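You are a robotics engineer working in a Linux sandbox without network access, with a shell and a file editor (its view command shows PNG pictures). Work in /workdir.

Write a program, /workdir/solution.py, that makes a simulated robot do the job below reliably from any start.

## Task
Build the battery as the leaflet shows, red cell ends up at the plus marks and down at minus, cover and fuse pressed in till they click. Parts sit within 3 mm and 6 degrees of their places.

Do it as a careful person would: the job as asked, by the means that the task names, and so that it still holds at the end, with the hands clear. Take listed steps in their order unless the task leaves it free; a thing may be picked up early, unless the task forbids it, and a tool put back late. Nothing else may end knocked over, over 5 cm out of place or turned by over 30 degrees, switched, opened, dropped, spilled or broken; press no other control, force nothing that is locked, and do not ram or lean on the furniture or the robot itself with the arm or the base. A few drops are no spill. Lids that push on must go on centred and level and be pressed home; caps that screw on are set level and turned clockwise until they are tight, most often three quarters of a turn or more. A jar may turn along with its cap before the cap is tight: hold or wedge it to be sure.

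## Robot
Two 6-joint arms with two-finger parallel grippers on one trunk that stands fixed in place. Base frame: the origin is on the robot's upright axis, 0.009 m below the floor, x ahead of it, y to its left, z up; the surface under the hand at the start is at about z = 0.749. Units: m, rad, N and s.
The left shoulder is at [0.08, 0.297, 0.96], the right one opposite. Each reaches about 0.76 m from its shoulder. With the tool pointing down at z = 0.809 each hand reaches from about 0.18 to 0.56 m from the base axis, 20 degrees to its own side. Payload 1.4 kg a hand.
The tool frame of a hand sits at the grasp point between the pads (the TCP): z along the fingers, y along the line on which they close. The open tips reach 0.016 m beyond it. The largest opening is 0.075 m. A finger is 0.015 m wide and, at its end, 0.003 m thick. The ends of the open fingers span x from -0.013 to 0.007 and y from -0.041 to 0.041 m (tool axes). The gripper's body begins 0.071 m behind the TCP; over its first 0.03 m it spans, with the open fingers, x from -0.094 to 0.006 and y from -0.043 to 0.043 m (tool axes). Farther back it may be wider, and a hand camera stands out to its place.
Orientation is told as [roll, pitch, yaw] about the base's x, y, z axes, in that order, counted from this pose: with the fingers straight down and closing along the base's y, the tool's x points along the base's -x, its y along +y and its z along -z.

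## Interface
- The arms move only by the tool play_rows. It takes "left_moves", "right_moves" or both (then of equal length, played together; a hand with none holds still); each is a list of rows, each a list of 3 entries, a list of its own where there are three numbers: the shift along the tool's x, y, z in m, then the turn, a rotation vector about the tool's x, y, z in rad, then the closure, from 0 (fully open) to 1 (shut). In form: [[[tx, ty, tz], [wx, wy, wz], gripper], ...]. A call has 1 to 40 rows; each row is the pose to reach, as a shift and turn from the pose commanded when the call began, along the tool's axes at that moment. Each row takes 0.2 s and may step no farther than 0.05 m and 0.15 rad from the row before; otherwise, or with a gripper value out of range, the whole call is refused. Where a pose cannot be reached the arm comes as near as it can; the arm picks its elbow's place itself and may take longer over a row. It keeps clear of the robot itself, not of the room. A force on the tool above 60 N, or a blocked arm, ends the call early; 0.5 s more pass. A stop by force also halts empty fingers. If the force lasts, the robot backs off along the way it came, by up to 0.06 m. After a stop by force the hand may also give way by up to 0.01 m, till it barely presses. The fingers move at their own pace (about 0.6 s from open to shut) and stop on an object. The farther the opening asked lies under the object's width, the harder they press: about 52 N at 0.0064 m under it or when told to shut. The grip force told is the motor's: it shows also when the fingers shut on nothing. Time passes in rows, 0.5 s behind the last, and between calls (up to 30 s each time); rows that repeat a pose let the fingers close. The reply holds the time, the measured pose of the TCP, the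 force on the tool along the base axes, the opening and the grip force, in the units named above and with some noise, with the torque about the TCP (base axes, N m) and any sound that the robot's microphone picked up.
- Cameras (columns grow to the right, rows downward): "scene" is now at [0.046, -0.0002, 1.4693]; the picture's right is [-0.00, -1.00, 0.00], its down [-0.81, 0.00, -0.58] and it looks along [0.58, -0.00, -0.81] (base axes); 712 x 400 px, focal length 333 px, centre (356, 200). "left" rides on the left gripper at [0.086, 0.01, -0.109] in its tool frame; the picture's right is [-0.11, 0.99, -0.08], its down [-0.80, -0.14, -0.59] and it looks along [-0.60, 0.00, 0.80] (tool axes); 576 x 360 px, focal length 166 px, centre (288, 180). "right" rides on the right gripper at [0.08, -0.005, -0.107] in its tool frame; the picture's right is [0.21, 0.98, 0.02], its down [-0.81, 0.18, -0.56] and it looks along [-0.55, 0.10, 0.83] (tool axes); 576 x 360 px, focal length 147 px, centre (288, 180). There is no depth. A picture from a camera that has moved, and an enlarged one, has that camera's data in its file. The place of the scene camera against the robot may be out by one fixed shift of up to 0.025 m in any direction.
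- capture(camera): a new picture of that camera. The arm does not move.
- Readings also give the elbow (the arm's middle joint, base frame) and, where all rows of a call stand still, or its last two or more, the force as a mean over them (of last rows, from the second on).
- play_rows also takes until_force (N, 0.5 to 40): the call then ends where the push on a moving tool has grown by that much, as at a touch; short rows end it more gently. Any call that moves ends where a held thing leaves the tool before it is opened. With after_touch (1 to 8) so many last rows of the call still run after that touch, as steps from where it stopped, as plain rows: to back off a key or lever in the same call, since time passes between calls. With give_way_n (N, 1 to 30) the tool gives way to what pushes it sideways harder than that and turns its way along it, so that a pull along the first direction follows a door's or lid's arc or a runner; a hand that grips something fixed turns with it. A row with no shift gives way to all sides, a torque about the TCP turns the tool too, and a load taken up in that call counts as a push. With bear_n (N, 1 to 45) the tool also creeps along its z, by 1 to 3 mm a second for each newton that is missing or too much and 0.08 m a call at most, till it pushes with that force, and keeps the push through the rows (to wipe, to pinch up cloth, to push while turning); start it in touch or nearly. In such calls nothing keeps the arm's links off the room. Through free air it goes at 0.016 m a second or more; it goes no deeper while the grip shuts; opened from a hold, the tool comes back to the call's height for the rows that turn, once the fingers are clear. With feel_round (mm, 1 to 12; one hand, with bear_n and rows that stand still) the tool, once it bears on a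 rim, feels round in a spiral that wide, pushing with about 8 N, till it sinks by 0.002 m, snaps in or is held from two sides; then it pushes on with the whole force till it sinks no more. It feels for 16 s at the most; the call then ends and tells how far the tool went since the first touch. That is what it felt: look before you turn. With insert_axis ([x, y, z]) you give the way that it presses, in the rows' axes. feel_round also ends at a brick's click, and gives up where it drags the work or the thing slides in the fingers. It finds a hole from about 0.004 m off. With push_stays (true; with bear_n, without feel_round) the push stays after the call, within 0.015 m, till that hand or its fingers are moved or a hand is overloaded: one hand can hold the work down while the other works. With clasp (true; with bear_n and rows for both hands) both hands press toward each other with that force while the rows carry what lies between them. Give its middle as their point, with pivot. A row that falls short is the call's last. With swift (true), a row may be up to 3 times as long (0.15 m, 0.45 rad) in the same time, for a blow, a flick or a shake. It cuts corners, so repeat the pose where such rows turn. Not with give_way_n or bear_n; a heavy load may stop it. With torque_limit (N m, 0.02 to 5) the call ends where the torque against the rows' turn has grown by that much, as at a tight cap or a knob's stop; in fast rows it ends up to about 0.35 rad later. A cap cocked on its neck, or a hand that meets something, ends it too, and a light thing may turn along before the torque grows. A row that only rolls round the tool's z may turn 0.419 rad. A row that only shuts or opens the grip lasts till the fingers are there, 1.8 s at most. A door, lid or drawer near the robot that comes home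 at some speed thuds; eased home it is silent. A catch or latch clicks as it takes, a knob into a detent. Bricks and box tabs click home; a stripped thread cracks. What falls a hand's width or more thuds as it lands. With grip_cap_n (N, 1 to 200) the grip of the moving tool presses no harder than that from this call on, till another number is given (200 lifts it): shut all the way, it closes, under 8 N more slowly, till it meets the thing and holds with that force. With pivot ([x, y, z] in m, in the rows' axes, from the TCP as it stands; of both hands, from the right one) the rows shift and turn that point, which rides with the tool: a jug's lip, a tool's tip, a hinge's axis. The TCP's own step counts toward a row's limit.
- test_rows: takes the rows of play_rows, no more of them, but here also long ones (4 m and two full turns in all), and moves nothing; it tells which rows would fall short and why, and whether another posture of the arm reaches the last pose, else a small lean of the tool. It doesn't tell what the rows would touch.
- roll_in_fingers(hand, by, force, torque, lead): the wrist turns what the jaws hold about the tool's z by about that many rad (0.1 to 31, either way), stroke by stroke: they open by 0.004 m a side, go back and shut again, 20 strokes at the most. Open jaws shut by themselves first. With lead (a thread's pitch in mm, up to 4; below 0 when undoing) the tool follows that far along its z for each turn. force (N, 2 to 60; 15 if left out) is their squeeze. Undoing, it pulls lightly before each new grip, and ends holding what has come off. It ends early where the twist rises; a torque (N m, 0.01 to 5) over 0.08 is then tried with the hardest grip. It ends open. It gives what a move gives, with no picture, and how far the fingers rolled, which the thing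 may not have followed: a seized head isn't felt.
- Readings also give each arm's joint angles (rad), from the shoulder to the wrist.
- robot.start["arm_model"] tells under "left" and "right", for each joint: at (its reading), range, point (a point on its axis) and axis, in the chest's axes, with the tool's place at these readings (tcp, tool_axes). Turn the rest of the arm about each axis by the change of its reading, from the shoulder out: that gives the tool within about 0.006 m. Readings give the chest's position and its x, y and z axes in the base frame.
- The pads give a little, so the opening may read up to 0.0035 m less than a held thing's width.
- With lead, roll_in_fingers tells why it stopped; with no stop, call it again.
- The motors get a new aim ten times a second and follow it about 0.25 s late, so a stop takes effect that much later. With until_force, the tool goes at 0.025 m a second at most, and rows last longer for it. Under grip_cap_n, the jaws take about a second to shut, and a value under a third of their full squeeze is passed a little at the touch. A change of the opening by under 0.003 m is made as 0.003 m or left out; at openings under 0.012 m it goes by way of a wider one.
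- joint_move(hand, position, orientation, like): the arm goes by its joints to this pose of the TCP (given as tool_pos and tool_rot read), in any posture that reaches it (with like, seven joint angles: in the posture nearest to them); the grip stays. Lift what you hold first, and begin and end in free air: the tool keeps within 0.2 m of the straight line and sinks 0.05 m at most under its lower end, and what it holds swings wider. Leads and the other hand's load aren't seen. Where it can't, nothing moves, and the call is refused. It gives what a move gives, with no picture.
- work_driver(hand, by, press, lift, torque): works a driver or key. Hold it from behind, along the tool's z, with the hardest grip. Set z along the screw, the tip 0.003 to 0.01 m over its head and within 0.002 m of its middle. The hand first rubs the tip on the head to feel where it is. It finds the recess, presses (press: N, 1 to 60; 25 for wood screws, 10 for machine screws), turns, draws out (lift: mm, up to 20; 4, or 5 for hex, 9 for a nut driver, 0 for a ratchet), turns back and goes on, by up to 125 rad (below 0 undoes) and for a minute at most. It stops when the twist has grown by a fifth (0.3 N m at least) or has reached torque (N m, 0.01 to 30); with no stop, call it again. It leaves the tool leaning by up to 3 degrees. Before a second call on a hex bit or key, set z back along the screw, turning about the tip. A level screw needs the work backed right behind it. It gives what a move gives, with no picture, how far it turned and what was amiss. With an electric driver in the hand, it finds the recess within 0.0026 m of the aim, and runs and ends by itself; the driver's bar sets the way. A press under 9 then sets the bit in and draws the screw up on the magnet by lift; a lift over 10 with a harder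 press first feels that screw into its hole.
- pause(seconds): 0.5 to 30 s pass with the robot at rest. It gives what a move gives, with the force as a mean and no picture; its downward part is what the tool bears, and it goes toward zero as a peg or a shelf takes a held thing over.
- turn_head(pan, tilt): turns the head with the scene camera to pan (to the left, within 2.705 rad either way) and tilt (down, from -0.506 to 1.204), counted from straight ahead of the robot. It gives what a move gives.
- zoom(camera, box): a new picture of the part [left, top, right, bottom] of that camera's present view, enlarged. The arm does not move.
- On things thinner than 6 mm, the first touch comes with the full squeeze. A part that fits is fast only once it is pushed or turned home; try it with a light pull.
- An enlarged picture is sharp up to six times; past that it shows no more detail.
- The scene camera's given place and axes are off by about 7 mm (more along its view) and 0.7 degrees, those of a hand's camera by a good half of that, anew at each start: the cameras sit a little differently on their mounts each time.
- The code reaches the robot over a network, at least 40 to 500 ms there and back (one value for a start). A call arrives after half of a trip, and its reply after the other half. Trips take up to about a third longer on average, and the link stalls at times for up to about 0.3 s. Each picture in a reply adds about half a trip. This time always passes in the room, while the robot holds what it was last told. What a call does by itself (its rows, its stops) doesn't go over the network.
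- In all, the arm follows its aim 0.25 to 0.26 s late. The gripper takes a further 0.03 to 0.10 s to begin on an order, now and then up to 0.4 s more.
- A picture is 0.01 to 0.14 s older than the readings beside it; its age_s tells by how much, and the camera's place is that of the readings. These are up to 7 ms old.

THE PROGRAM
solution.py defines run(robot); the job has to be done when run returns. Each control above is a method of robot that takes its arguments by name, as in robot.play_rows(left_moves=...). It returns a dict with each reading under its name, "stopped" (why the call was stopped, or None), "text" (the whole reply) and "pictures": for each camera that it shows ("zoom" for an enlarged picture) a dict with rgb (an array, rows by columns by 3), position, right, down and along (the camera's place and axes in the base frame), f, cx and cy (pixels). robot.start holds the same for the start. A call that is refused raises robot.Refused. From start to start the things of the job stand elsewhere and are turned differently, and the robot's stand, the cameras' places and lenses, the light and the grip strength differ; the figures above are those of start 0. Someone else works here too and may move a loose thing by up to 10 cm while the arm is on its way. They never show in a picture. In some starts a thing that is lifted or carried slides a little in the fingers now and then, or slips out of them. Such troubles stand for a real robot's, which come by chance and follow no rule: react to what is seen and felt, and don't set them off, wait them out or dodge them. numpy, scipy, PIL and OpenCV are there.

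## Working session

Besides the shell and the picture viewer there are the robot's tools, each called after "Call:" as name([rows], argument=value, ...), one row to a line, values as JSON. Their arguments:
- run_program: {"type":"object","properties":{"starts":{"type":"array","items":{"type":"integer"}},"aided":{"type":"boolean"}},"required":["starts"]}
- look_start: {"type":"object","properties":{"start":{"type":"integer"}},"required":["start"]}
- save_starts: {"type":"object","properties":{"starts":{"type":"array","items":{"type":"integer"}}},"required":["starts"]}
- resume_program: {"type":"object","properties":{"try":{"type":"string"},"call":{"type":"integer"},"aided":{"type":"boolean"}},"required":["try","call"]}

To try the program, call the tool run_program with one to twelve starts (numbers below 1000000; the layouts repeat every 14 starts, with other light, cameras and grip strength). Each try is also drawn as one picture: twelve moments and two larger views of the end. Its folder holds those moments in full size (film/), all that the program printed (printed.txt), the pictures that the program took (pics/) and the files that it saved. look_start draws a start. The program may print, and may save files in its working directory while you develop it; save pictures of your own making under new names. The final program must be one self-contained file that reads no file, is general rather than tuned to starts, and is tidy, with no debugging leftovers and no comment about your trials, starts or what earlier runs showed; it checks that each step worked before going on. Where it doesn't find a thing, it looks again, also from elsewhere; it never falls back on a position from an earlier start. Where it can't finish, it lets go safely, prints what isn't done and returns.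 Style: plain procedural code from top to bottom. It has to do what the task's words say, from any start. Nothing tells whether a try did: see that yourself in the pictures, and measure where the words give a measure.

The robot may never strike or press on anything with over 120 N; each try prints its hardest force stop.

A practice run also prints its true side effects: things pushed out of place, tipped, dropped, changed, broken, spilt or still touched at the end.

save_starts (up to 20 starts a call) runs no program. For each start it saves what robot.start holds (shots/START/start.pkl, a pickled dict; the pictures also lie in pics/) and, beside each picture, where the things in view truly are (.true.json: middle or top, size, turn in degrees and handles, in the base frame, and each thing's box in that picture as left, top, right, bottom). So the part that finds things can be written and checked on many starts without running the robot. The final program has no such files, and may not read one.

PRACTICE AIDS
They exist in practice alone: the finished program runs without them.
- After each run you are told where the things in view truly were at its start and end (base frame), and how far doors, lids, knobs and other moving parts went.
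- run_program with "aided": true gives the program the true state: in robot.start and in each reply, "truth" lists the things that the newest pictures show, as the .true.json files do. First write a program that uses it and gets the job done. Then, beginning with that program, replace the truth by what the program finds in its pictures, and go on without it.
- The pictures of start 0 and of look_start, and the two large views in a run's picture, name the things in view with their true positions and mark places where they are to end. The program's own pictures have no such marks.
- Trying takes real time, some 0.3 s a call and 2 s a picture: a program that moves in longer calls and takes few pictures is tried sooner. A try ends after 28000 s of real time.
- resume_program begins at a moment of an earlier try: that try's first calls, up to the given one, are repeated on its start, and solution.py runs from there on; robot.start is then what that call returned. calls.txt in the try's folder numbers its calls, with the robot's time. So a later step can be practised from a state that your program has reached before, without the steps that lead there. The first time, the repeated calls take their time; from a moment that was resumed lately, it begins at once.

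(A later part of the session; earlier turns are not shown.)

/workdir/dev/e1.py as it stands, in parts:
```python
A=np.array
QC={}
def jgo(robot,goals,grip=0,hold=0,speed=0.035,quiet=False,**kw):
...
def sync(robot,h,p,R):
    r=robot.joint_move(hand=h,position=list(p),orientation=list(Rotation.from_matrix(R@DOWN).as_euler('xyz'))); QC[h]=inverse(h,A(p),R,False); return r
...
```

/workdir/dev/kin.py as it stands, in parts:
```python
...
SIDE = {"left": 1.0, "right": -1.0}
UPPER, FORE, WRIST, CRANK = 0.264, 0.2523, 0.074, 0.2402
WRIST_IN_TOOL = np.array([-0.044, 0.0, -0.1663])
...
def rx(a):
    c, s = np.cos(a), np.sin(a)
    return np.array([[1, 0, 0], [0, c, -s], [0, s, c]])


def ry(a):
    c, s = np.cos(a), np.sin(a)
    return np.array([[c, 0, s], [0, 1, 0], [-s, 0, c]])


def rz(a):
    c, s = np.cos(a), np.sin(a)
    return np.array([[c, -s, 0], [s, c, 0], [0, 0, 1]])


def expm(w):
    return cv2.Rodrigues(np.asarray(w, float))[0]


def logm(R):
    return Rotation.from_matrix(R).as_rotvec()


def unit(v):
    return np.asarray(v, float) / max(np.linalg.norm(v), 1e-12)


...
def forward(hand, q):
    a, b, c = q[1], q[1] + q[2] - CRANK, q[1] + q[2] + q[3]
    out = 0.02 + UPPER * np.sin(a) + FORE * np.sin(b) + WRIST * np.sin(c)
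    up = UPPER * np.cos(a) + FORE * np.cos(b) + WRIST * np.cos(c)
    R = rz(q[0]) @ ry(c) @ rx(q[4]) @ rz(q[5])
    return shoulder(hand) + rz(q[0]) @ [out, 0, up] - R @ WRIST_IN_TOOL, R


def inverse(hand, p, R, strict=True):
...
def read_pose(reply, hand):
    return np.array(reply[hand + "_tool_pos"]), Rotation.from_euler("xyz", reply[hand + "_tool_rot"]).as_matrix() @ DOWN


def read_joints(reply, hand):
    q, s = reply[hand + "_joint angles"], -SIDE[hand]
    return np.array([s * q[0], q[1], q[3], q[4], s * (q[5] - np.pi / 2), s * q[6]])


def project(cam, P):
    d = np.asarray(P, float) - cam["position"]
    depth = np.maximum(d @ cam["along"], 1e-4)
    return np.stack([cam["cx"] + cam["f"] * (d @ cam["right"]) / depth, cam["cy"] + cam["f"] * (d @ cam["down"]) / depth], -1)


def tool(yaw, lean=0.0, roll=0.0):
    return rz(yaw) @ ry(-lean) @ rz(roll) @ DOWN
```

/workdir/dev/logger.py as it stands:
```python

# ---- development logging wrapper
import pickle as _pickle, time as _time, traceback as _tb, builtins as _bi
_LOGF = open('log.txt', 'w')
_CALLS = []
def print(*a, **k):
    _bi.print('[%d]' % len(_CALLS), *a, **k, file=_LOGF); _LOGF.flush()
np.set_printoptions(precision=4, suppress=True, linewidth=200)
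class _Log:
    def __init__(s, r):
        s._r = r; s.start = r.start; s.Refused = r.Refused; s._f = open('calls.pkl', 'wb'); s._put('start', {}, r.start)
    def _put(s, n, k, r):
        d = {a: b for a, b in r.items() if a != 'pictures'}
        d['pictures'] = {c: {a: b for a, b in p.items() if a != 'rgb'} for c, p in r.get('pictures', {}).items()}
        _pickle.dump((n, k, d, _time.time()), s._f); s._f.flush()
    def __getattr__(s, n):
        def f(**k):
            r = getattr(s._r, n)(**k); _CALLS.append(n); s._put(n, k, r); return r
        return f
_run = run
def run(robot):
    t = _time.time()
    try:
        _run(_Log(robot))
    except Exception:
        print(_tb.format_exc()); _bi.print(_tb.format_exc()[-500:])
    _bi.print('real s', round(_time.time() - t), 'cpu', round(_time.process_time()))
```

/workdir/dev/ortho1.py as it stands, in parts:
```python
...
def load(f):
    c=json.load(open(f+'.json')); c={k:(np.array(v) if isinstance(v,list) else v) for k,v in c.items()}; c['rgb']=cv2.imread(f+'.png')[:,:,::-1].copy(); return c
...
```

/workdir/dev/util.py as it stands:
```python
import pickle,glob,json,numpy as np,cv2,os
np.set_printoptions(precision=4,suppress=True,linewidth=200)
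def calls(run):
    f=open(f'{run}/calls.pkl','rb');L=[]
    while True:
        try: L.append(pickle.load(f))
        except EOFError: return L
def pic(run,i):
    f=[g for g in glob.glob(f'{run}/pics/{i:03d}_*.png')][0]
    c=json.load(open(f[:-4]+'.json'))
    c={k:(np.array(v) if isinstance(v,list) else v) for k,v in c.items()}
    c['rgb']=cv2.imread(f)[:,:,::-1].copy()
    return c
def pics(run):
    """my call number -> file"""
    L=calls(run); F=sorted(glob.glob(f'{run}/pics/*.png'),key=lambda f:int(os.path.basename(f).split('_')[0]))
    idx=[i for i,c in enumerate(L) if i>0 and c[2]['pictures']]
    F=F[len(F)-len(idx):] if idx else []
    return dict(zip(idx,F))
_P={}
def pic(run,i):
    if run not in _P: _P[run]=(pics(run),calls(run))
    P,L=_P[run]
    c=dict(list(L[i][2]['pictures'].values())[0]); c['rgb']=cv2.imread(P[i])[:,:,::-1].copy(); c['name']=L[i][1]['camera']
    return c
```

View /workdir/a.png

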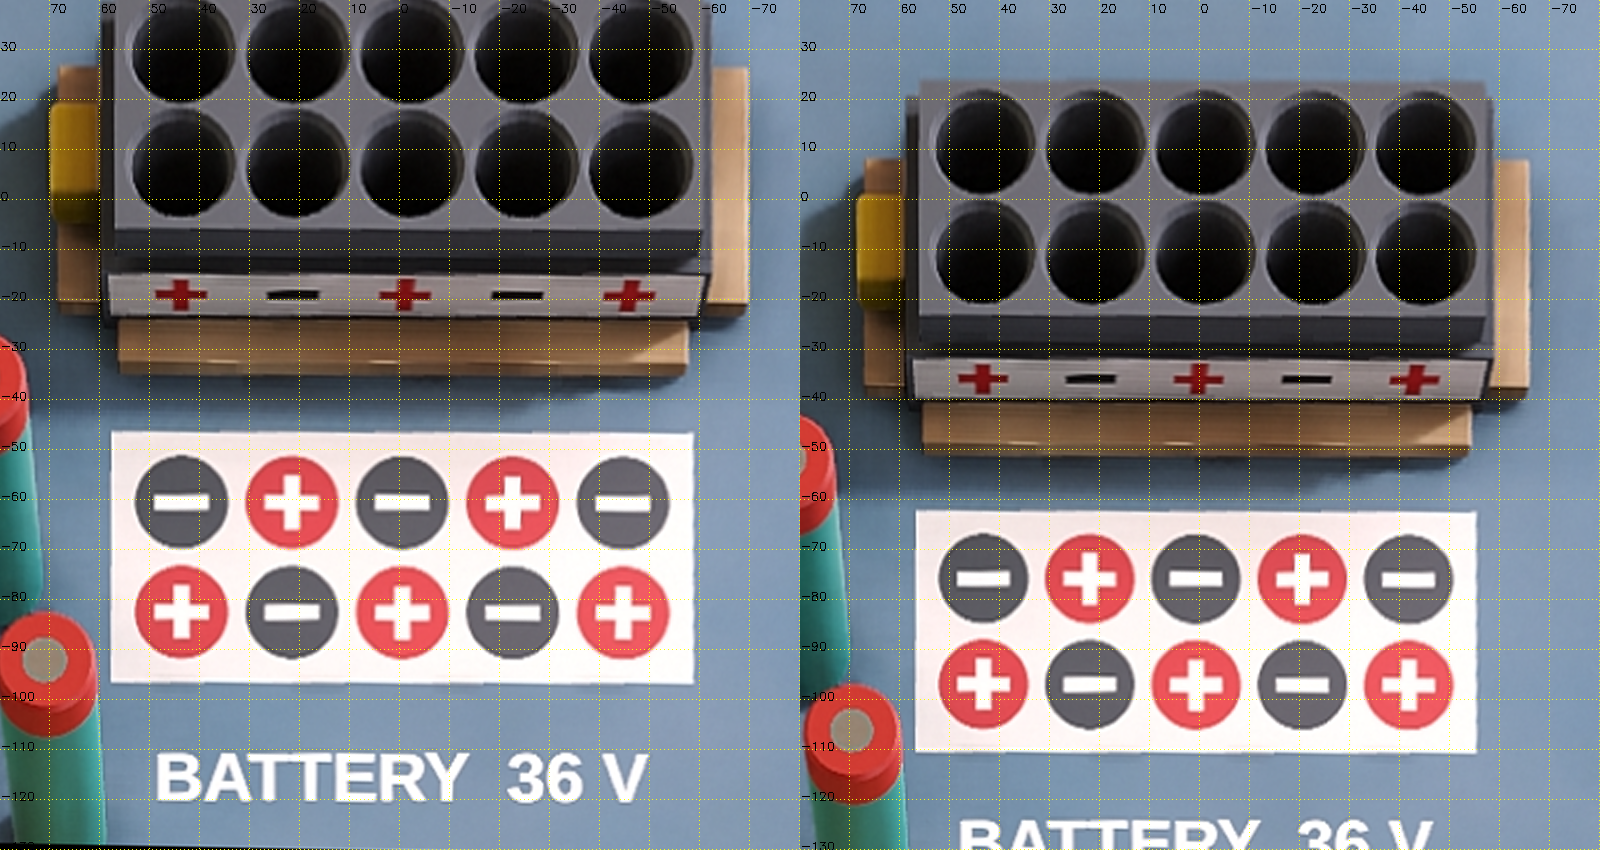

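```bash
cd /workdir; cat > dev/vis0.py <<'E'
from kin import *

def ring(x, y, z, r, n=16):
    a = (np.arange(n) + 0.5) * 2 * np.pi / n
    return np.c_[x + r * np.cos(a), y + r * np.sin(a), np.full(n, z), -np.sin(a), np.cos(a), np.zeros(n)]

def line(a, b, n):
    a, b = np.array(a, float), np.array(b, float)
    return np.c_[a + np.outer((np.arange(n) + 0.5) / n, b - a), np.tile(unit(b - a), (n, 1))]

def rect(x, y, z, dx, dy, step=5.0):
    c = [(x + dx, y - dy, z), (x + dx, y + dy, z), (x - dx, y + dy, z), (x - dx, y - dy, z)]
    return np.vstack([line(c[i], c[(i + 1) % 4], max(2, int(2 * (dx if i % 2 else dy) / step))) for i in range(4)])

def tinted(E, want=(0, 0, 0)):
    return np.c_[E, np.tile(want, (len(E), 1))]

def placed(E, p, R, s):
    return np.c_[p + E[:, :3] @ R.T * s, E[:, 3:6] @ R.T, E[:, 6:]]

def moved_camera(cam, d, w):
    R = expm(w)
    return dict(cam, position=cam["position"] + d, right=R @ cam["right"], down=R @ cam["down"], along=R @ cam["along"])

def sample(img, uv):
    m = (uv - 0.5).astype(np.float32)
    return cv2.remap(img, m[..., 0], m[..., 1], cv2.INTER_LINEAR, borderMode=cv2.BORDER_REPLICATE)

def find_edges(cam, E, reach):
    uv = project(cam, E[:, :3])
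    t = project(cam, E[:, :3] + 1e-4 * E[:, 3:6]) - uv
    t /= np.linalg.norm(t, axis=1, keepdims=True) + 1e-12
    n = np.c_[-t[:, 1], t[:, 0]]
    o = np.arange(-reach - 1.5, reach + 1.6, 0.5)
    pts = uv[:, None] + o[None, :, None] * n[:, None]
    prof = sum(sample(cam["img"], pts + k * t[:, None]) for k in (-1.2, 0, 1.2)) / 3
    g, o = prof[:, 2:] - prof[:, :-2], o[1:-1]
    want = E[:, 6:9]
    g = np.where(want.any(1)[:, None], np.einsum("nok,nk->no", g, want), np.linalg.norm(g, axis=2) / 1.7)
    peak = (g[:, 1:-1] >= g[:, :-2]) & (g[:, 1:-1] > g[:, 2:])
    score = np.where(peak, g[:, 1:-1], 0) * np.exp(-0.5 * (o[1:-1] / (0.7 * reach)) ** 2)
    k, i = score.argmax(1) + 1, np.arange(len(E))
    a, b, c = g[i, k - 1], g[i, k], g[i, k + 1]
    off = o[k] + 0.25 * np.clip((a - c) / np.minimum(a - 2 * b + c, -1e-6), -1, 1)
    H, W = cam["img"].shape[:2]
    ok = (score.max(1) > 0) & (b > 2.5) & (uv[:, 0] > 2) & (uv[:, 0] < W - 2) & (uv[:, 1] > 2) & (uv[:, 1] < H - 2)
    return uv + off[:, None] * n, n, ok * np.clip(b / 8.0, 0, 1)

def fit(model, x, sigma, reaches=(6, 4, 3, 2), prior=None):
    x, sigma = np.array(x, float), np.array(sigma, float)
    prior = x.copy() if prior is None else prior
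    for reach in reaches:
        seen = [find_edges(cam, E, reach) for cam, E in model(x)]
        weight = np.concatenate([s[2] for s in seen])
        def miss(x):
            return np.concatenate([((project(cam, E[:, :3]) - s[0]) * s[1]).sum(1) for (cam, E), s in zip(model(x), seen)])
        r = miss(x)
        J = np.stack([(miss(x + d) - r) / 1e-3 for d in np.diag(sigma * 1e-3)], 1)
        step = np.zeros(len(x))
        for c in (0.6, 0.4, 0.3, 0.3):
            w = weight / (1 + ((r + J @ step) / (c * reach)) ** 2) ** 2
            H = J.T @ (J * w[:, None]) + np.eye(len(x))
            step = -np.linalg.solve(H, J.T @ (w * r) + (x - prior) / sigma)
        x = x + step * sigma
    r = r + J @ step
    return x, np.linalg.inv(H) * np.outer(sigma, sigma), (np.abs(r) < 1.0) & (weight > 0), r

def prep(c):
    c["img"] = cv2.GaussianBlur(c["rgb"].astype(np.float32), (0, 0), 0.7)
    return c
E
cat > dev/cal1.py <<'E'
import sys; sys.path.insert(0,'dev')
from util import *; from vis0 import *
def label(u0=-71.7,zt=26,rh=10.5):
    E=[tinted(ring(u0+a,b,0.2,9.24),(0,1,0)) for a in(-11,11) for b in range(-44,45,22)]
    E+=[tinted(rect(u0,0,0.2,25,58),(-1,0,0))]
    E+=[tinted(ring(a,b,zt,rh,12),(.33,.33,.33)) for a in(-11,11) for b in range(-44,45,22)]
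    E+=[tinted(rect(0,0,0,140,300,10),(.5,0,-.5))]
    return np.vstack(E)
def templ(k,ang):
    U,V=np.meshgrid(np.arange(-34,35,1.),np.arange(-68,69,1.),indexing='ij')
    u=(U*np.cos(ang)+V*np.sin(ang))/k; v=(-U*np.sin(ang)+V*np.cos(ang))/k
    T=np.zeros(U.shape+(3,),np.float32)+[110,140,170]
    T[(abs(u)<25)&(abs(v)<58)]=245
    for i,a in enumerate((-11,11)):
        for j,b in enumerate(range(-44,45,22)): T[np.hypot(u-a,v-b)<9.2]=[225,110,110] if (i+j)%2==0 else 120
    return T.astype(np.float32)
def acquire(c,B,Rb,s):
    U,V=np.meshgrid(np.arange(-72-90,-72+91,1.),np.arange(-125,126,1.),indexing='ij')
    O=sample(c['img'],project(c,B+np.stack([U,V,0*U],-1)*s@Rb.T))
    best=(-1,)
    for k in (.92,.96,1,1.04,1.08):
        for ang in np.radians(np.arange(-9,10,3)):
            m=cv2.matchTemplate(O,templ(k,ang),cv2.TM_CCOEFF_NORMED); _,v,_,(j,i)=cv2.minMaxLoc(m)
            if v>best[0]: best=(v,k,ang,U[i+34,0],V[0,j+68])
    v,k,ang,u,w=best
    Q=np.array([[a,b,0] for a in(-25,0,25) for b in(-58,0,58)],float)
    uv=project(c,B+(k*Q@rz(ang).T+[u,w,0])*s@Rb.T); P=B+(Q+[-71.7,0,0])*s@Rb.T
    from scipy.optimize import least_squares
    return least_squares(lambda x:np.r_[(project(moved_camera(c,x[:3],x[3:]),P)-uv).ravel()/3,x/[.01,.01,.01,.06,.06,.06]],np.zeros(6)).x,v
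def draw(c,E,ok=None):
    im=c['rgb'][:,:,::-1].copy()
    for k,(u,v) in enumerate(project(c,E[:,:3])):
        if 0<=u<im.shape[1] and 0<=v<im.shape[0]: im[int(v),int(u)]=(0,255,0) if ok is None or ok[k] else (255,0,255)
    return im
if __name__=='__main__':
    run='runs/006_start6';L=calls(run);s=1.032e-3;B=np.array([0.532,-0.033,0.752]);Rb=rz(np.radians(2))
    E=placed(label(),B,Rb,s);D=[]
    for i in pics(run):
        if not 60<i<154: continue
        c=prep(pic(run,i));h=c['name'];x0,v=acquire(c,B,Rb,s)
        x,C,ok,r=fit(lambda x:[(moved_camera(c,x[:3],x[3:]),E)],x0,[.02]*3+[.1]*3,(8,6,4,3,2,2),np.zeros(6))
        print(i,h[0],round(v,2),ok.sum(),'rms %.2f'%r[ok].std(),(x*1000).round(1),(np.sqrt(np.diag(C))*1000)[[0,3]].round(1))
        D.append((i,h,{k:v for k,v in c.items() if k not in('rgb','img')},x,C,ok.sum()))
    pickle.dump(D,open('dev/cal1.pkl','wb'))
E
time python3 dev/cal1.py | sed 's/  */ /g' | awk 'NR%2'
```

```text
65 l 0.75 372 rms 0.24 [ -9.4 -4.1 -2.8 15.3 -57.2 18.1] [0.3 2.1]
69 l 0.63 422 rms 0.34 [-10.2 0.5 8.7 5.7 -41.5 18.7] [0.6 1.5]
73 l 0.64 408 rms 0.32 [ -9.2 0.4 6.6 2. -43.7 21.2] [0.5 1.4]
77 l 0.71 331 rms 0.22 [ -9.7 -2.2 4.6 8.2 -52.8 9.7] [0.5 2.3]
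81 l 0.8 356 rms 0.25 [ -8.2 -8.7 -2.5 19.2 -59. 2.1] [0.3 3.6]
85 l 0.65 389 rms 0.31 [ -9.7 0.3 5.6 8.3 -47.5 22.8] [0.6 1.6]
89 l 0.78 326 rms 0.21 [ -9.8 -6.6 -2.6 10.4 -58.4 -4.9] [0.5 3.5]
93 l 0.65 323 rms 0.22 [-10.5 -0.1 2.5 -7. -43. 20.1] [0.4 2.1]
97 l 0.74 330 rms 0.21 [ -8.6 -4.4 -3.1 17.3 -63.8 7.5] [0.7 2.8]
101 l 0.7 343 rms 0.25 [-10.2 -5.8 -2. 15.1 -61.4 15.5] [0.7 1.2]
105 l 0.76 364 rms 0.23 [ -9. -4. -2.9 11.7 -59.4 12.4] [0.4 1.5]
110 r 0.65 346 rms 0.39 [-11.3 9.9 -0.6 32. -7.1 -39.3] [0.5 4. ]
114 r 0.79 378 rms 0.30 [-10.1 7. 1.1 17.9 -7.8 -52. ] [0.5 1.5]
118 r 0.41 355 rms 0.38 [ -1.2 10.5 4.9 52.1 -13.2 -38.8] [0.6 3.2]
122 r 0.75 381 rms 0.30 [-12.1 8.2 -2.5 55.9 -7.3 -44.4] [0.4 1.8]
126 r 0.76 372 rms 0.33 [ -5.8 11. 0.8 43.4 -17.8 -45.2] [0.4 2.1]
130 r 0.78 357 rms 0.38 [ -5.9 8.3 3.4 38.3 -3.3 -38.2] [0.5 4.6]
134 r 0.76 319 rms 0.28 [ -6.9 7.8 3.4 31.1 -5.4 -38.8] [0.4 4.2]
138 r 0.79 352 rms 0.36 [ -3.4 9.6 1.8 28.1 -19.3 -52.1] [0.5 3.4]
142 r 0.8 381 rms 0.33 [-14.7 -4.7 -1.8 15.4 -26.4 -59.5] [0.7 2. ]
146 r 0.79 371 rms 0.37 [ -9.7 6.3 1. 19.3 -7.9 -50.3] [0.4 1.4]
150 r 0.7 288 rms 0.23 [ -9.7 7.2 -8.2 46.1 -38. -46.8] [0.9 3.8]
real	0m9.773s
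user	0m9.631s
sys	0m0.102s
```

```bash
cd /workdir; cat > dev/cal2.py <<'E'
import sys; sys.path.insert(0,'dev')
from cal1 import *
from scipy.optimize import least_squares
run='runs/006_start6';L=calls(run);D=pickle.load(open('dev/cal1.pkl','rb'))
s=1.032e-3;B=np.array([0.532,-0.033,0.752]);Rb=rz(np.radians(2))
CR=lambda c:np.c_[c['right'],c['down'],c['along']]
M={}
for h in SIDE:
    m=L[0][2]['arm_model'][h];R=np.array(m['tool_axes']).T;c=L[0][2]['pictures'][h]
    ts=[];Rs=[]
    for i,hh,c,*_ in D:
        if hh==h: p,R=read_pose(L[i-1][2],h);ts.append(R.T@(c['position']-p));Rs.append(R.T@CR(c))
    Rm=Rotation.from_matrix(Rs).mean().as_matrix()
    M[h]=(np.mean(ts,0),Rm);print(h,'mount scatter',np.std(ts,0)*1000,np.std([logm(Rm.T@r) for r in Rs],0)*1000)
def pot(h,q):
    a,b=q[1],q[1]+q[2]-CRANK;p,R=forward(h,q)
    return 9.81*(1.47*.13*np.cos(a)+0.98*(UPPER*np.cos(a)+.13*np.cos(b))+0.47*(UPPER*np.cos(a)+FORE*np.cos(b)+.05*np.cos(q[1:4].sum()))+0.4*(p+R@WRIST_IN_TOOL)[2]+0.6*(p+R@[-.044,0,-.085])[2])
def grav(h,q): return np.array([-(pot(h,q+d)-pot(h,q-d))/2e-4 for d in np.eye(6)*1e-4])
V=[]
for i,h,c,x,C,n in D:
    cc=prep(pic(run,i));E=placed(label(),B,Rb,s)
    uv,nn,w=find_edges(moved_camera(cc,x[:3],x[3:]),E,2.5)
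    R=CR(c)@M[h][1].T;p=c['position']-R@M[h][0];q=inverse(h,p,R,False)
    qp=read_joints(L[i-3][2],h) if h+'_tool_pos' in L[i-3][2] and L[i-2][0]=='zoom' else read_joints(L[i-2][2],h)
    V.append((h,c,q,grav(h,q),np.sign(q-qp),uv,nn,w))
print(np.mean([v[3] for v in V],0),np.std([v[3] for v in V],0))
def go(terms):
    sg=np.r_[[.002]*3,.01,.005,1,1,1,np.tile(np.r_[[.004]*3,[.006]*3,[.04]*6,[.01]*6*len(terms)],2)]
    def res(y,per=False):
        x=y*sg;E=placed(label(-71.7+x[5],26+x[6],10.5+x[7]),B+x[:3],Rb@rz(x[3]),s*(1+x[4]));out=[]
        for h,c,q,g,d,uv,nn,w in V:
            a=x[8:].reshape(2,-1,6)[int(h=='right')]
            F={'g':g,'sg':np.tanh(g/.05),'d':d,'q':q-[0,.7,1.2,.9,0,0]}
            p,R=forward(h,q+a[1]+sum(a[2+k]*F[t] for k,t in enumerate(terms)))
            Rc=R@expm(a[0,3:])@M[h][1]
            cam=dict(c,position=p+R@(M[h][0]+a[0,:3]),right=Rc[:,0],down=Rc[:,1],along=Rc[:,2])
            out.append((((project(cam,E[:,:3])-uv)*nn).sum(1))[w>.5][::3])
        if per: return out
        return np.r_[np.concatenate(out)/2,y]
    r=least_squares(res,np.zeros(len(sg)),loss='soft_l1',max_nfev=15);x=r.x*sg
    print(terms,'median px per view',np.round([np.median(abs(o)) for o in res(r.x,True)],1).tolist())
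    print((x[:5]*1000).round(1),x[5:8].round(2));print((x[8:].reshape(2,-1,6)*1000).round(1).transpose(1,0,2).reshape(-1,12))
for t in ([],['g'],['g','sg'],['g','sg','d'],['g','sg','d','q']): go(t)
E
time python3 dev/cal2.py | sed 's/  */ /g; s/, / /g'
```

```text
left mount scatter [0.4751 1.0292 0.5479] [3.614 6.1396 6.3837]
right mount scatter [0.4022 1.0616 0.3765] [2.6896 7.0723 5.5491]
[ 0. 8.9523 5.3641 0.5309 -0.0172 -0. ] [0. 1.8999 0.1959 0.197 0.0855 0. ]
[] median px per view [1.5 2.3 1.0 1.6 0.3 2.7 1.2 1.6 0.7 1.0 1.4 2.1 2.6 1.4 0.5 1.1 2.0 2.4 2.9 2.3 1.5 0.6 0.9 4.2 1.4 2.0 0.7 1.5 0.5 0.8 0.4 0.9 3.8 2.8 2.6 1.3 0.6 2.7 1.5 0.8 0.7 1.5 0.5 1.7]
[ 8.1 2.6 -7.7 1.4 0.3] [-0.25 0.08 -0.56]
[[ 2.8 0.6 -6.1 -0.1 -6.7 -0.3 5.5 1.3 -8.3 -0.9 4.5 0.3]
 [ -3.9 9.1 19.8 -53.6 -35.2 -8. 0.1 22.1 16.6 -66.5 -3.5 52.3]]
['g'] median px per view [1.4 2.2 1.1 2.1 0.4 2.5 1.3 1.8 0.6 0.8 1.6 1.8 2.1 1.4 0.6 1.3 2.4 2.3 2.8 2.1 1.4 0.7 0.6 4.1 1.4 1.6 1.6 1.7 0.8 1.2 0.6 0.5 4.0 2.1 2.2 0.8 0.6 1.1 2.0 0.5 0.8 1.9 0.9 1.2]
[ 2.9 1.3 0.2 -2.6 -3.8] [-0.27 0. -0.56]
[[ 2.3 0.4 -9.5 -0.4 -6.8 -0.3 5.7 1.6 -10.1 0.5 2.7 0.3]
 [-11. -3.1 30.5 -41.6 -35.7 -10.3 -0.1 -4.8 67.7 -56.6 -7.5 54.5]
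 [ -0. 0.4 -2.2 -4.9 -8.3 -0. -0. 1. -7.9 -3.8 1.3 0. ]]
['g' 'sg'] median px per view [1.4 1.9 1.0 2.4 0.3 2.4 1.3 2.3 0.6 1.0 1.6 2.1 1.6 1.3 0.7 1.2 1.7 2.5 2.5 1.9 1.4 0.6 0.5 4.1 1.1 1.6 0.9 1.7 0.5 1.5 1.0 0.9 3.8 1.6 1.5 0.5 0.5 0.6 1.9 0.4 0.5 2.6 0.8 0.7]
[ 3.3 0.8 -0.2 -3.2 -2.6] [-0.28 0. -0.55]
[[ 1.9 0.5 -12.3 -0.1 -4.7 -0.3 5.9 1.8 -8.3 1.7 2.5 0.2]
 [-11.3 7.5 19.7 -55. -36.7 -9.9 -0.4 -11.7 62.6 -53.8 -6.3 54.3]
 [ -0. 0. -0.6 -12.2 15. -0. -0. 1.3 -7. -2.6 -49.6 0. ]
 [ -0. 0.5 1.1 11.1 -4.6 -0. 0. -0.7 2.2 -1.8 7.5 0. ]]
['g' 'sg' 'd'] median px per view [0.5 0.7 0.9 0.9 1.0 0.7 0.8 0.9 0.5 0.9 0.4 1.0 0.6 1.1 0.5 0.4 1.3 0.4 1.0 0.3 0.2 1.3 1.2 1.6 0.8 1.8 0.9 1.0 1.0 0.6 0.6 0.6 2.8 0.5 1.6 0.7 1.1 0.6 0.9 0.4 0.7 0.4 0.8 1.2]
[ 6.8 0.6 -4.9 -4.2 -6.5] [-0.27 -0.24 -0.53]
[[ 3.1 0.9 -1.2 2.9 -10.7 -0.3 5.6 1.6 -2.8 -0.8 2.2 0.3]
 [ -9.2 -16.7 12.5 -79. -36.9 -5.6 -4.7 3.8 2.7 -58.1 -6.8 51.6]
 [ -0. 1.7 2.3 5.6 2. -0. -0. 1.1 0.1 6. -11.2 -0. ]
 [ 0. -1. 0.7 23.2 -0.1 0. -0. 0.2 0.2 14.8 0.6 0. ]
 [ -2.9 -1.9 0. -0.7 -2.6 -5.7 -0.7 3.4 3.4 -1.6 -5.3 -3.3]]
['g' 'sg' 'd' 'q'] median px per view [0.6 0.7 1.0 0.9 0.8 0.8 0.9 0.9 0.4 0.9 0.3 0.9 0.6 1.2 0.4 0.4 1.4 0.4 0.7 0.3 0.2 1.3 1.1 1.3 0.7 1.5 0.6 1.2 0.9 0.5 0.6 0.5 2.7 0.3 1.7 0.9 0.9 0.6 0.7 0.3 0.6 0.3 0.6 1.1]
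[ 6.4 6.2 -1.7 3.4 -0.9] [-0.35 -0.31 -0.52]
[[ 3.5 0.7 0.5 2.4 -9.4 -0.2 6.1 2.7 -2.7 2.8 3.3 0.1]
 [ 5.6 -13.4 1.7 -65.5 -36.8 -4.5 2.9 -5. -30. -38.1 -8.3 58.3]
 [ -0. -0.6 6. -1.9 17.7 -0. 0. 1.8 4.3 -2.5 -8. 0. ]
 [ 0. -0.8 0.1 28.1 0.2 0. -0. -0.3 -1.5 7.4 0.5 -0. ]
 [ -2.9 -2. -0.1 -0.7 -2.7 -5.3 -0.9 2.8 3. -1.7 -5.7 -0.1]
 [ 12.3 30.4 2.1 -8.7 4.6 -1.4 1. 1.7 4.9 -1.5 3.5 -9.1]]
real	0m17.942s
user	0m25.535s
sys	0m0.134s
```

```bash
cd /workdir
cat > dev/e4run.py <<'E'
def jrows(robot,seqs,grip=0,**kw):
    mv={}
    for h,S in seqs.items():
        p0,R0=forward(h,QC[h]); rows=[]
        for q in S:
            p,R=forward(h,q); rows.append([list(R0.T@(p-p0)),list(logm(R0.T@R)),grip])
        mv[h+'_moves']=rows; QC[h]=S[-1].copy()
    return robot.play_rows(**mv,**kw)
import pickle
def run(robot):
    s=robot.start
    for h in SIDE: QC[h]=inverse(h,*read_pose(s,h),False)
    q0={h:inverse(h,A([0.43,0.16*SIDE[h],0.92]),tool(0,0.15)) for h in SIDE}
    jgo(robot,q0)
    for h in SIDE: sync(robot,h,*forward(h,q0[h]))
    LAG=A([0.007,0.028,0.020,0.018,0.014,0.014]);SAG=A([0,.005,.002,0,0,0])
    rng=np.random.default_rng(1);out=[]
    r=robot.pause(seconds=1)
    def now(r,h): return inverse(h,*read_pose(r,h),False)
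    for size,n,kick in ((0.2,5,1),(0.06,2,1),(0.03,1,1),(0.03,3,1),(0.016,1,1),(0.016,1,1.5),(0.008,1,1.5),(0.008,1,2.0),(0.004,1,2.0),(0.004,1,1.6)):
        E={h:[] for h in SIDE}
        for k in range(12):
            S={};T={};D={}
            for h in SIDE:
                q=now(r,h); d=np.where(abs(q-q0[h])>size*.6,np.sign(q0[h]-q),rng.choice([-1,1],6))
                T[h]=q+d*size*(A([1,.4,.4,.6,1,1]) if size>.1 else 1);D[h]=d
                S[h]=[q-SAG,q-SAG+d*LAG]+[q+(T[h]-q)*(i+1)/n-SAG+d*LAG*(kick if i==0 else 1) for i in range(n)]+[T[h]-SAG+d*LAG]*2
            r=jrows(robot,S,swift=True)
            r2=robot.pause(seconds=0.6)
            for h in SIDE: E[h].append(np.r_[(now(r,h)-T[h])*D[h],(now(r2,h)-now(r,h))*D[h]]*1000); out.append((size,n,kick,h,T[h],D[h],now(r,h),now(r2,h),QC[h]))
            r=r2
        for h in SIDE: print(size,n,kick,h[0],np.mean(E[h],0).round(1),np.std(E[h],0)[:6].round(1))
    pickle.dump(out,open('out.pkl','wb'))
E
cat dev/kin.py dev/e1.py dev/e4run.py dev/logger.py > solution.py
```

```text
(no output)
```

Call:
run_program(starts=[6,16])

```text
start 6: the program ran to its end; ended at 349 s after 244 calls; force stops 0; side effects: none; picture: runs/008_start6/film.png
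truly, at the start (base frame, m): battery cell middle [0.398, 0.033, 0.785], turned -56.0 degrees; battery cell middle [0.412, 0.123, 0.785], turned -4.0 degrees; battery cell middle [0.391, 0.159, 0.785], turned 98.0 degrees; battery cell middle [0.394, 0.247, 0.785], turned 154.0 degrees; battery cell middle [0.45, 0.047, 0.785], turned 83.0 degrees; battery cell middle [0.458, 0.15, 0.785], turned -13.0 degrees; battery cell middle [0.456, 0.202, 0.785], turned 122.0 degrees; battery cell middle [0.506, 0.074, 0.785], turned -57.0 degrees; battery cell middle [0.505, 0.126, 0.785], turned 51.0 degrees; battery cell middle [0.535, 0.158, 0.785], turned 97.0 degrees; cell spacer middle [0.608, -0.229, 0.769], turned -95.0 degrees; contact board middle [0.505, -0.227, 0.763], turned 134.0 degrees; battery cover middle [0.593, 0.184, 0.779], turned -62.0 degrees; blade fuse middle [0.412, -0.276, 0.755], turned 77.0 degrees; folded blue t-shirt middle [0.51, -0.502, 0.791], turned -88.0 degrees; folded blue t-shirt middle [0.512, -0.501, 0.77], turned -87.0 degrees
truly, at the end (base frame, m): battery cell middle [0.398, 0.033, 0.785], turned -56.0 degrees; battery cell middle [0.412, 0.123, 0.785], turned -4.0 degrees; battery cell middle [0.391, 0.159, 0.785], turned 98.0 degrees; battery cell middle [0.394, 0.247, 0.785], turned 154.0 degrees; battery cell middle [0.45, 0.047, 0.785], turned 83.0 degrees; battery cell middle [0.458, 0.15, 0.785], turned -13.0 degrees; battery cell middle [0.456, 0.202, 0.785], turned 122.0 degrees; battery cell middle [0.506, 0.074, 0.785], turned -57.0 degrees; battery cell middle [0.505, 0.126, 0.785], turned 51.0 degrees; battery cell middle [0.535, 0.158, 0.785], turned 97.0 degrees; cell spacer middle [0.608, -0.229, 0.769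], turned -95.0 degrees; contact board middle [0.505, -0.227, 0.763], turned 134.0 degrees; battery cover middle [0.593, 0.184, 0.779], turned -62.0 degrees; blade fuse middle [0.412, -0.276, 0.755], turned 77.0 degrees; battery base middle [0.532, -0.028, 0.765], turned -88.0 degrees; battery kit board middle [0.532, -0.033, 0.764], turned -88.0 degrees
real s 203 cpu 1

start 16: the program ran to its end; ended at 352 s after 244 calls; force stops 0; side effects: none; picture: runs/008_start16/film.png
truly, at the start (base frame, m): battery cell middle [0.461, -0.01, 0.779], turned -165.0 degrees; battery cell middle [0.444, 0.148, 0.779], turned 123.0 degrees; battery cell middle [0.451, 0.203, 0.779], turned 13.0 degrees; battery cell middle [0.478, 0.27, 0.779], turned 51.0 degrees; battery cell middle [0.482, 0.076, 0.779], turned 97.0 degrees; battery cell middle [0.505, 0.155, 0.779], turned -74.0 degrees; battery cell middle [0.506, 0.207, 0.779], turned -77.0 degrees; battery cell middle [0.524, 0.087, 0.779], turned 53.0 degrees; battery cell middle [0.538, 0.146, 0.779], turned -25.0 degrees; battery cell middle [0.552, 0.18, 0.779], turned -162.0 degrees; cell spacer middle [0.55, -0.216, 0.763], turned 89.0 degrees; contact board middle [0.644, -0.217, 0.759], turned -91.0 degrees; battery cover middle [0.682, 0.142, 0.785], turned 82.0 degrees; blade fuse middle [0.44, -0.246, 0.748], turned -80.0 degrees; battery base middle [0.573, -0.028, 0.759], turned -91.0 degrees; battery kit board middle [0.573, -0.034, 0.757], turned -91.0 degrees
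truly, at the end (base frame, m): battery cell middle [0.461, -0.01, 0.779], turned -165.0 degrees; battery cell middle [0.444, 0.148, 0.779], turned 123.0 degrees; battery cell middle [0.451, 0.203, 0.779], turned 13.0 degrees; battery cell middle [0.478, 0.27, 0.779], turned 51.0 degrees; battery cell middle [0.482, 0.076, 0.779], turned 97.0 degrees; battery cell middle [0.505, 0.155, 0.779], turned -74.0 degrees; battery cell middle [0.506, 0.207, 0.779], turned -77.0 degrees; battery cell middle [0.524, 0.087, 0.779], turned 53.0 degrees; battery cell middle [0.538, 0.146, 0.779], turned -25.0 degrees; battery cell middle [0.552, 0.18, 0.779], turned -162.0 degrees; cell spacer middle [0.55, -0.216, 0.763], turned 89.0 degrees; contact board middle [0.644, -0.217, 0.759], turned -91.0 degrees; battery cover middle [0.682, 0.142, 0.785], turned 82.0 degrees; blade fuse middle [0.44, -0.246, 0.748], turned -80.0 degrees; battery base middle [0.573, -0.028, 0.759], turned -91.0 degrees; battery kit board middle [0.573, -0.034, 0.757], turned -91.0 degrees
real s 213 cpu 1
```

```bash
cd /workdir; for R in $(ls -d runs/* | tail -2); do echo $R; cat $R/log.txt | sed 's/  */ /g; s/None//; s/ q \[[^]]*\]//; s/\. / /g' | cut -c1-250|tail -n +3; done
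```

```text
runs/008_start16
[28] 0.2 5 1 l [ 1.8 1.2 4.1 -0.2 -3.1 1.7 0.1 -0.1 0.1 0.5 0.5 0.6] [1.3 2 3.1 2.1 2.4 1.8]
[28] 0.2 5 1 r [ 2.8 -0.6 1 -1.3 -7.9 -1.2 0.1 0.1 0.4 0.2 0.8 1.2] [1.9 3.1 3.7 3 1.6 1.4]
[52] 0.06 2 1 l [ 1.8 1.9 4.1 -2 -2.2 1.4 0.1 -0 -0 0.3 0.5 0.3] [1.7 3.9 5.3 3.5 2.2 2.2]
[52] 0.06 2 1 r [ 2.7 2.1 7.1 -0.4 -5.4 -1.1 0 -0.2 0.2 -0.1 0.4 0.5] [1.8 2.3 5.3 4.9 2 2.9]
[76] 0.03 1 1 l [ 0.1 1.5 3.4 -3.1 -2.9 2.1 -0.1 -0 -0.3 0.4 0.5 0.4] [1.6 3.4 6.2 2.8 2.1 2.1]
[76] 0.03 1 1 r [ 1.8 1.5 -0.2 0.1 -5 -0.9 -0 0 0.1 0.3 0 0.1] [1.4 4.8 3.9 2.9 1.7 2 ]
[100] 0.03 3 1 l [-1.5 -1.6 4.8 -1.5 -2.8 2.9 -0 0.3 0.3 0.2 -0 0.1] [1.5 2.4 2.4 3.9 1.9 2 ]
[100] 0.03 3 1 r [-0.6 -1.2 1.5 -0.3 -6.1 -1.6 -0 0 0.3 -0.1 0.1 0.2] [1.3 2.1 3 4 2.1 2.4]
[124] 0.016 1 1 l [-1.7 -0.6 1.6 -3.2 -1.4 1.9 0 -0.1 0.1 0.2 0.4 0.6] [1.3 2.7 4.7 3.5 2.2 1.9]
[124] 0.016 1 1 r [-0.6 0.1 1.6 -0.7 -6 -1.3 -0.1 0.4 0.6 0.9 1.1 0.6] [2.4 3.1 5.5 4.2 2.1 3.4]
[148] 0.016 1 1.5 l [ 0.2 8.1 6.8 1.5 -0.8 4.1 -0 0.1 -0.3 0.2 0.1 -0 ] [1 3.5 3 2.2 1.6 1.9]
[148] 0.016 1 1.5 r [ 1.2 8 4.3 2.1 -4.4 1 -0.1 -0.1 0.4 0.8 0 0 ] [1.5 4.4 5.6 2.9 1.5 1.4]
[172] 0.008 1 1.5 l [-0.7 7.5 7.2 2 -0.1 3.8 0 -0.2 0.1 0.2 -0 0.2] [1.1 1.9 2.9 3.1 1.6 1.9]
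[172] 0.008 1 1.5 r [-0.3 6.7 4.8 4.1 -0.9 1.3 0.1 0.1 -0.2 0.3 -0.1 0.1] [0.8 2.3 3.7 2.4 1.3 1.5]
[196] 0.008 1 2.0 l [ 1 16.9 14.6 4.8 3.4 7.1 -0 -0.1 0 -0 0 -0 ] [1.4 2.9 6.3 4.8 1.1 1.4]
[196] 0.008 1 2.0 r [ 2.3 16 13.5 6 1.3 4.5 0 -0 -0 -0 0 0 ] [1.3 1.9 3.7 2.7 1.4 1.4]
[220] 0.004 1 2.0 l [ 1.7 17.6 13.8 7.8 4.2 8.5 -0 0.2 -0.3 -0.2 -0.1 -0 ] [1.4 2.2 2.7 2.8 1.4 1.7]
[220] 0.004 1 2.0 r [ 1.8 15.1 14.3 8 1.9 5.4 -0 -0 0 0 0 0 ] [1.5 2.1 3.8 3.4 1.5 1.3]
[244] 0.004 1 1.6 l [ 1.5 9.2 8.3 3.9 2.4 5.7 -0 -0 0 -0 0 -0 ] [0.8 3.3 4.5 2.9 0.9 1.7]
[244] 0.004 1 1.6 r [ 2.1 7.2 6.9 3.3 -0.6 2.9 -0.1 0.2 -0 0.3 -0.1 -0 ] [1.8 2.5 2.9 3.3 2 1.6]
runs/008_start6
[28] 0.2 5 1 l [ 1.9 1.5 2.3 -1.2 -2.7 -2.7 -0 0 0 0.5 0.5 0.3] [2.4 4.3 7 4.4 2 1.9]
[28] 0.2 5 1 r [ 4.2 1.3 2 -5.8 -7.5 -2.3 -0.3 0.3 0.8 1.3 1.2 0 ] [2.5 5.3 5.6 3.3 2.6 2.5]
[52] 0.06 2 1 l [ 2.1 4 3.5 -1.1 -2.7 -0.8 -0.1 -0.1 -0 0.2 0.5 0.5] [2.3 4.2 6.5 4.5 2.8 3.2]
[52] 0.06 2 1 r [ 2.2 3.3 4.1 -6 -6.2 -3.3 0 -0 0 0.2 0.2 0.6] [1.9 4.3 7.2 3.8 2.2 2 ]
[76] 0.03 1 1 l [ 1.1 2.2 3.5 -1.3 -2.1 -1.9 0.1 0.3 0.8 1.2 0.8 0.3] [1.9 3 5.3 4.9 2 1.8]
[76] 0.03 1 1 r [ 2.8 4.1 2.6 -4 -6.2 -0.9 -0 0.1 0.6 0.1 0.2 0.2] [2.5 4.8 5.9 3.2 2.5 2.3]
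[100] 0.03 3 1 l [-0.7 -1 1.2 -0.7 -2.5 -0.3 0.1 -0.2 0.4 -0.2 0.2 0.1] [1.8 3.6 4.9 3.8 1.9 1.7]
[100] 0.03 3 1 r [ 0.4 -0.7 2.1 -6.1 -6 -1.6 0 0.1 0.1 0.2 0 0.1] [1.1 2.7 5.2 3.1 2.1 2.4]
[124] 0.016 1 1 l [ 0.1 0.3 -0.5 -1.9 -2.2 -1.2 0 -0.6 0.8 0.9 0 0.2] [1.6 3.6 4.7 4.6 1.8 2.8]
[124] 0.016 1 1 r [ 1.2 0.1 0.3 -3.2 -6.7 -0.7 0.2 -0.2 0.1 -0.2 0.5 0.6] [2.4 4.1 5.4 4.8 2 2.7]
[148] 0.016 1 1.5 l [ 1.7 8.5 7.6 1.9 0.2 0.4 -0 -0.2 -0.1 -0.3 -0 0 ] [3 3.2 4.9 3.7 2.1 2.9]
[148] 0.016 1 1.5 r [ 2.8 7.2 10.1 -0.9 -3.4 0.9 0 -0 -0 0 -0.2 0.1] [2 3.9 5.4 3.6 1.1 1.9]
[172] 0.008 1 1.5 l [ 0.1 7.9 7.7 3.2 1.6 1.9 0 -0.2 -0.2 0.2 -0.1 0 ] [1.4 3.3 4.9 3.4 2.1 2.5]
[172] 0.008 1 1.5 r [ 2 7.7 7.3 -1.9 -2.1 1 0.1 -0 0 0.1 -0.1 -0 ] [1.7 3.5 4.8 2.4 1.2 1.7]
[196] 0.008 1 2.0 l [ 2.5 15.9 10.2 6.6 3.8 3.9 0 0 0.1 0 0 -0 ] [1 5.2 9.1 2.8 1.5 2 ]
[196] 0.008 1 2.0 r [ 3.1 17.1 13.8 2.4 0.1 4.1 -0 -0 -0 0 -0 0 ] [1.9 2.9 4.3 3 1.3 1.5]
[220] 0.004 1 2.0 l [ 2.8 17 9.1 8.3 4.5 4.7 0 -0 -0.1 -0 -0 -0 ] [2.2 3.7 3.9 2.8 1.7 1.2]
[220] 0.004 1 2.0 r [ 4 17.3 12.8 5 1.6 4.7 0 0 -0 -0 0 0 ] [2.6 4.8 3.5 2.8 0.9 2.7]
[244] 0.004 1 1.6 l [ 2.2 9.9 7.7 5.4 2 2.6 0 0 -0.1 -0 -0 -0 ] [0.8 3.9 5.4 2.3 1.3 1.6]
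[244] 0.004 1 1.6 r [1.9 9.2 7.9 1.3 0.7 2.7 0 0 0 0 0 0 ] [2.3 3.9 3.9 2.4 1.5 2 ]
```

```bash
cd /workdir; cat >> dev/kin.py <<'E'


def weight_torques(q):
    c = q[1] + q[2] + q[3]
    R = ry(c) @ rx(q[4]) @ rz(q[5])
    hand = 0.5 * R[:, 2]
    pitch = 0.96 * np.sin(c) + hand[0]
    elbow = pitch + 4.9 * np.sin(q[1] + q[2] - CRANK)
    return np.array([0, elbow + 8.2 * np.sin(q[1]), elbow, pitch, -hand[1] * np.cos(c), 0])
E
cat > dev/fr2.py <<'E'
import sys; sys.path.insert(0,'dev')
from util import *; from kin import *
for run in ('runs/008_start6','runs/008_start16'):
  O=pickle.load(open(run+'/out.pkl','rb'))
  for h in SIDE:
    o=[x for x in O if x[3]==h and x[2]==1]
    s=''
    for j in range(6):
        y=np.array([(x[8]-x[7])[j] for x in o])*1000; d=np.array([x[5][j] for x in o]); g=np.array([weight_torques(x[7])[j] for x in o]); gm=g.mean();g=g-gm
        X=np.c_[d,d*0+1]
        if j==1: X=np.c_[X,d*g,g]
        c=np.linalg.lstsq(X,y,rcond=None)[0]; s+=' j%d %s r%.1f'%(j,c.round(1),(y-X@c).std())+(' g%.1f'%gm if j==1 else '')
    print(h[0],s)
L=calls('runs/006_start6')
E
python3 dev/fr2.py | sed 's/  */ /g'; cat > dev/fr3.py <<'E'
import sys,re; sys.path.insert(0,'dev')
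from util import *; from kin import *
for h in SIDE:
    Q=[];D=[]
    for l in open('runs/006_start6/log.txt'):
        m=re.match(r'\[(\d+)\] %s q \[(.*?)\] dq \[(.*?)\]'%h,l)
        if m and 62<int(m[1])<155: Q.append(np.array(m[2].split(),float));D.append(-np.array(m[3].split(),float))
    Q=np.array(Q);D=np.array(D)[1:];d=np.diff(Q,axis=0);G=np.array([weight_torques(q) for q in Q[1:]])
    for j in range(6):
        k=abs(d[:,j])>.06;s=np.sign(d[k,j]);X=np.c_[s,s*0+1,s*abs(G[k,j]),G[k,j]];c=np.linalg.lstsq(X,D[k,j],rcond=None)[0];print(h[0],j,c.round(1),(D[k,j]-X@c).std().round(1),G[k,j].min().round(1),G[k,j].max().round(1))
E
python3 dev/fr3.py| sed 's/  */ /g'
```

```text
l j0 [6.1 0.2] r2.2 j1 [26.7 -2.8 -4.3 -0.2] r3.5 g9.2 j2 [17.5 -4.2] r5.3 j3 [18.7 -0.8] r4.3 j4 [16. 0.2] r2.3 j5 [15.1 0.7] r2.6
r j0 [ 4.8 -0.5] r2.4 j1 [26.5 -4.4 6.6 -1.8] r4.0 g9.1 j2 [17.4 -3.5] r5.8 j3 [22.7 0.2] r3.8 j4 [20.1 -0.8] r2.3 j5 [15.4 -0.6] r2.6
l j0 [ 6.9 -0.1] r2.2 j1 [27.5 -4.1 0.9 0. ] r3.0 g9.1 j2 [16.4 -1.9] r4.6 j3 [19.6 -1.4] r3.2 j4 [16.1 0.4] r2.3 j5 [11.6 0.2] r2.2
r j0 [5.8 0.3] r2.3 j1 [27.5 -5. 5. 0.3] r3.1 g9.1 j2 [17.5 -2. ] r5.0 j3 [18.2 -1.1] r3.7 j4 [19.6 0.3] r2.1 j5 [14.7 0.3] r2.5
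l 0 [6. 1.6 0. 0. ] 3.2 0.0 0.0
l 1 [-2. -8.2 3.2 0.5] 5.9 5.0 11.9
l 2 [ 67.4 -77.7 -8. 12.8] 10.3 4.9 5.9
l 3 [21.2 8.2 15.9 -9. ] 12.3 0.0 1.0
l 4 [19.4 0.4 33.9 9.1] 7.1 -0.2 0.2
l 5 [35.3 6. 0. 0. ] 7.6 0.0 0.0
r 0 [3.4 0.9 0. 0. ] 3.1 0.0 0.0
r 1 [ 8. 6.3 2.4 -1.1] 5.2 5.1 11.8
r 2 [-23.1 46.5 8.2 -9. ] 13.7 4.9 5.6
r 3 [ 20. 5.3 29. -19.3] 9.3 0.0 0.7
r 4 [29.5 -0.3 43.7 32.2] 7.6 -0.2 0.2
r 5 [36.8 0.8 0. 0. ] 10.5 0.0 0.0
```

```bash
cd /workdir
cat > dev/kp.py <<'E'
import sys; sys.path.insert(0,'dev')
from util import *; from kin import *
def jac(h,q):
    p,R=forward(h,q); return np.array([np.r_[forward(h,q+d)[0]-p,logm(forward(h,q+d)[1]@R.T)]/1e-5 for d in np.eye(6)*1e-5]).T
for run in ('runs/008_start6','runs/008_start16'):
  O=pickle.load(open(run+'/out.pkl','rb'));L=[c[2] for c in calls(run) if c[0]=='pause'][1:]
  for h in SIDE:
    o=[x for x in O if x[3]==h]
    T=np.array([jac(h,x[7]).T@np.r_[r[h+'_wrist_force'],r[h+'_torque']] for x,r in zip(o,L)]);D=np.array([x[7]-x[8] for x in o])
    print(h,[np.polyfit(D[:,j],T[:,j],1).round(2).tolist() for j in range(6)])
print(L[3]['text'])
E
python3 dev/kp.py
```

```text
left [[15.48, -0.03], [-2.11, 0.14], [35.41, -0.08], [-0.93, 0.06], [1.68, 0.01], [2.31, 0.0]]
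right [[18.36, -0.04], [-0.04, 0.08], [35.42, -0.08], [-3.99, -0.02], [2.48, 0.0], [2.73, -0.0]]
left [[11.86, 0.01], [-2.01, 0.06], [38.88, -0.02], [-4.39, 0.03], [1.4, -0.0], [1.63, 0.0]]
right [[11.54, 0.01], [4.74, 0.06], [31.8, -0.05], [-5.81, 0.03], [1.27, -0.01], [2.15, -0.0]]
clock: 19.3
left_tool_pos: [0.4205, 0.1626, 0.9235]
left_tool_rot: [-0.007, -0.124, 0.0]
left_wrist_force: [4.0, -0.6, 0.8]
left_mean force: [3.48, -1.29, 0.72]
left_torque: [0.02, 0.02, 0.02]
left_width: 0.0749
left_gripper_force: 0.0
left_joint angles: [0.34, 0.504, 0.0, 1.401, 1.117, 1.604, 0.337]
left_elbow: [0.1991, 0.2511, 1.1908]
right_tool_pos: [0.4711, -0.1408, 0.9982]
right_tool_rot: [0.162, -0.503, -0.054]
right_wrist_force: [0.2, -0.1, -1.8]
right_mean force: [0.18, -0.14, -1.18]
right_torque: [-0.04, 0.05, 0.08]
right_width: 0.0749
right_gripper_force: 0.0
right_joint angles: [0.349, 0.325, 0.0, 1.417, 0.874, 1.607, 0.351]
right_elbow: [0.1579, -0.2642, 1.2099]
chest position: [0.0001, 0.0001, 0.96]
chest axes: [[1.0, 0.0, 0.0], [0.0, 1.0, 0.0], [0.0, 0.0, 1.0]]
head pan, tilt: [0.009, 0.932]
```

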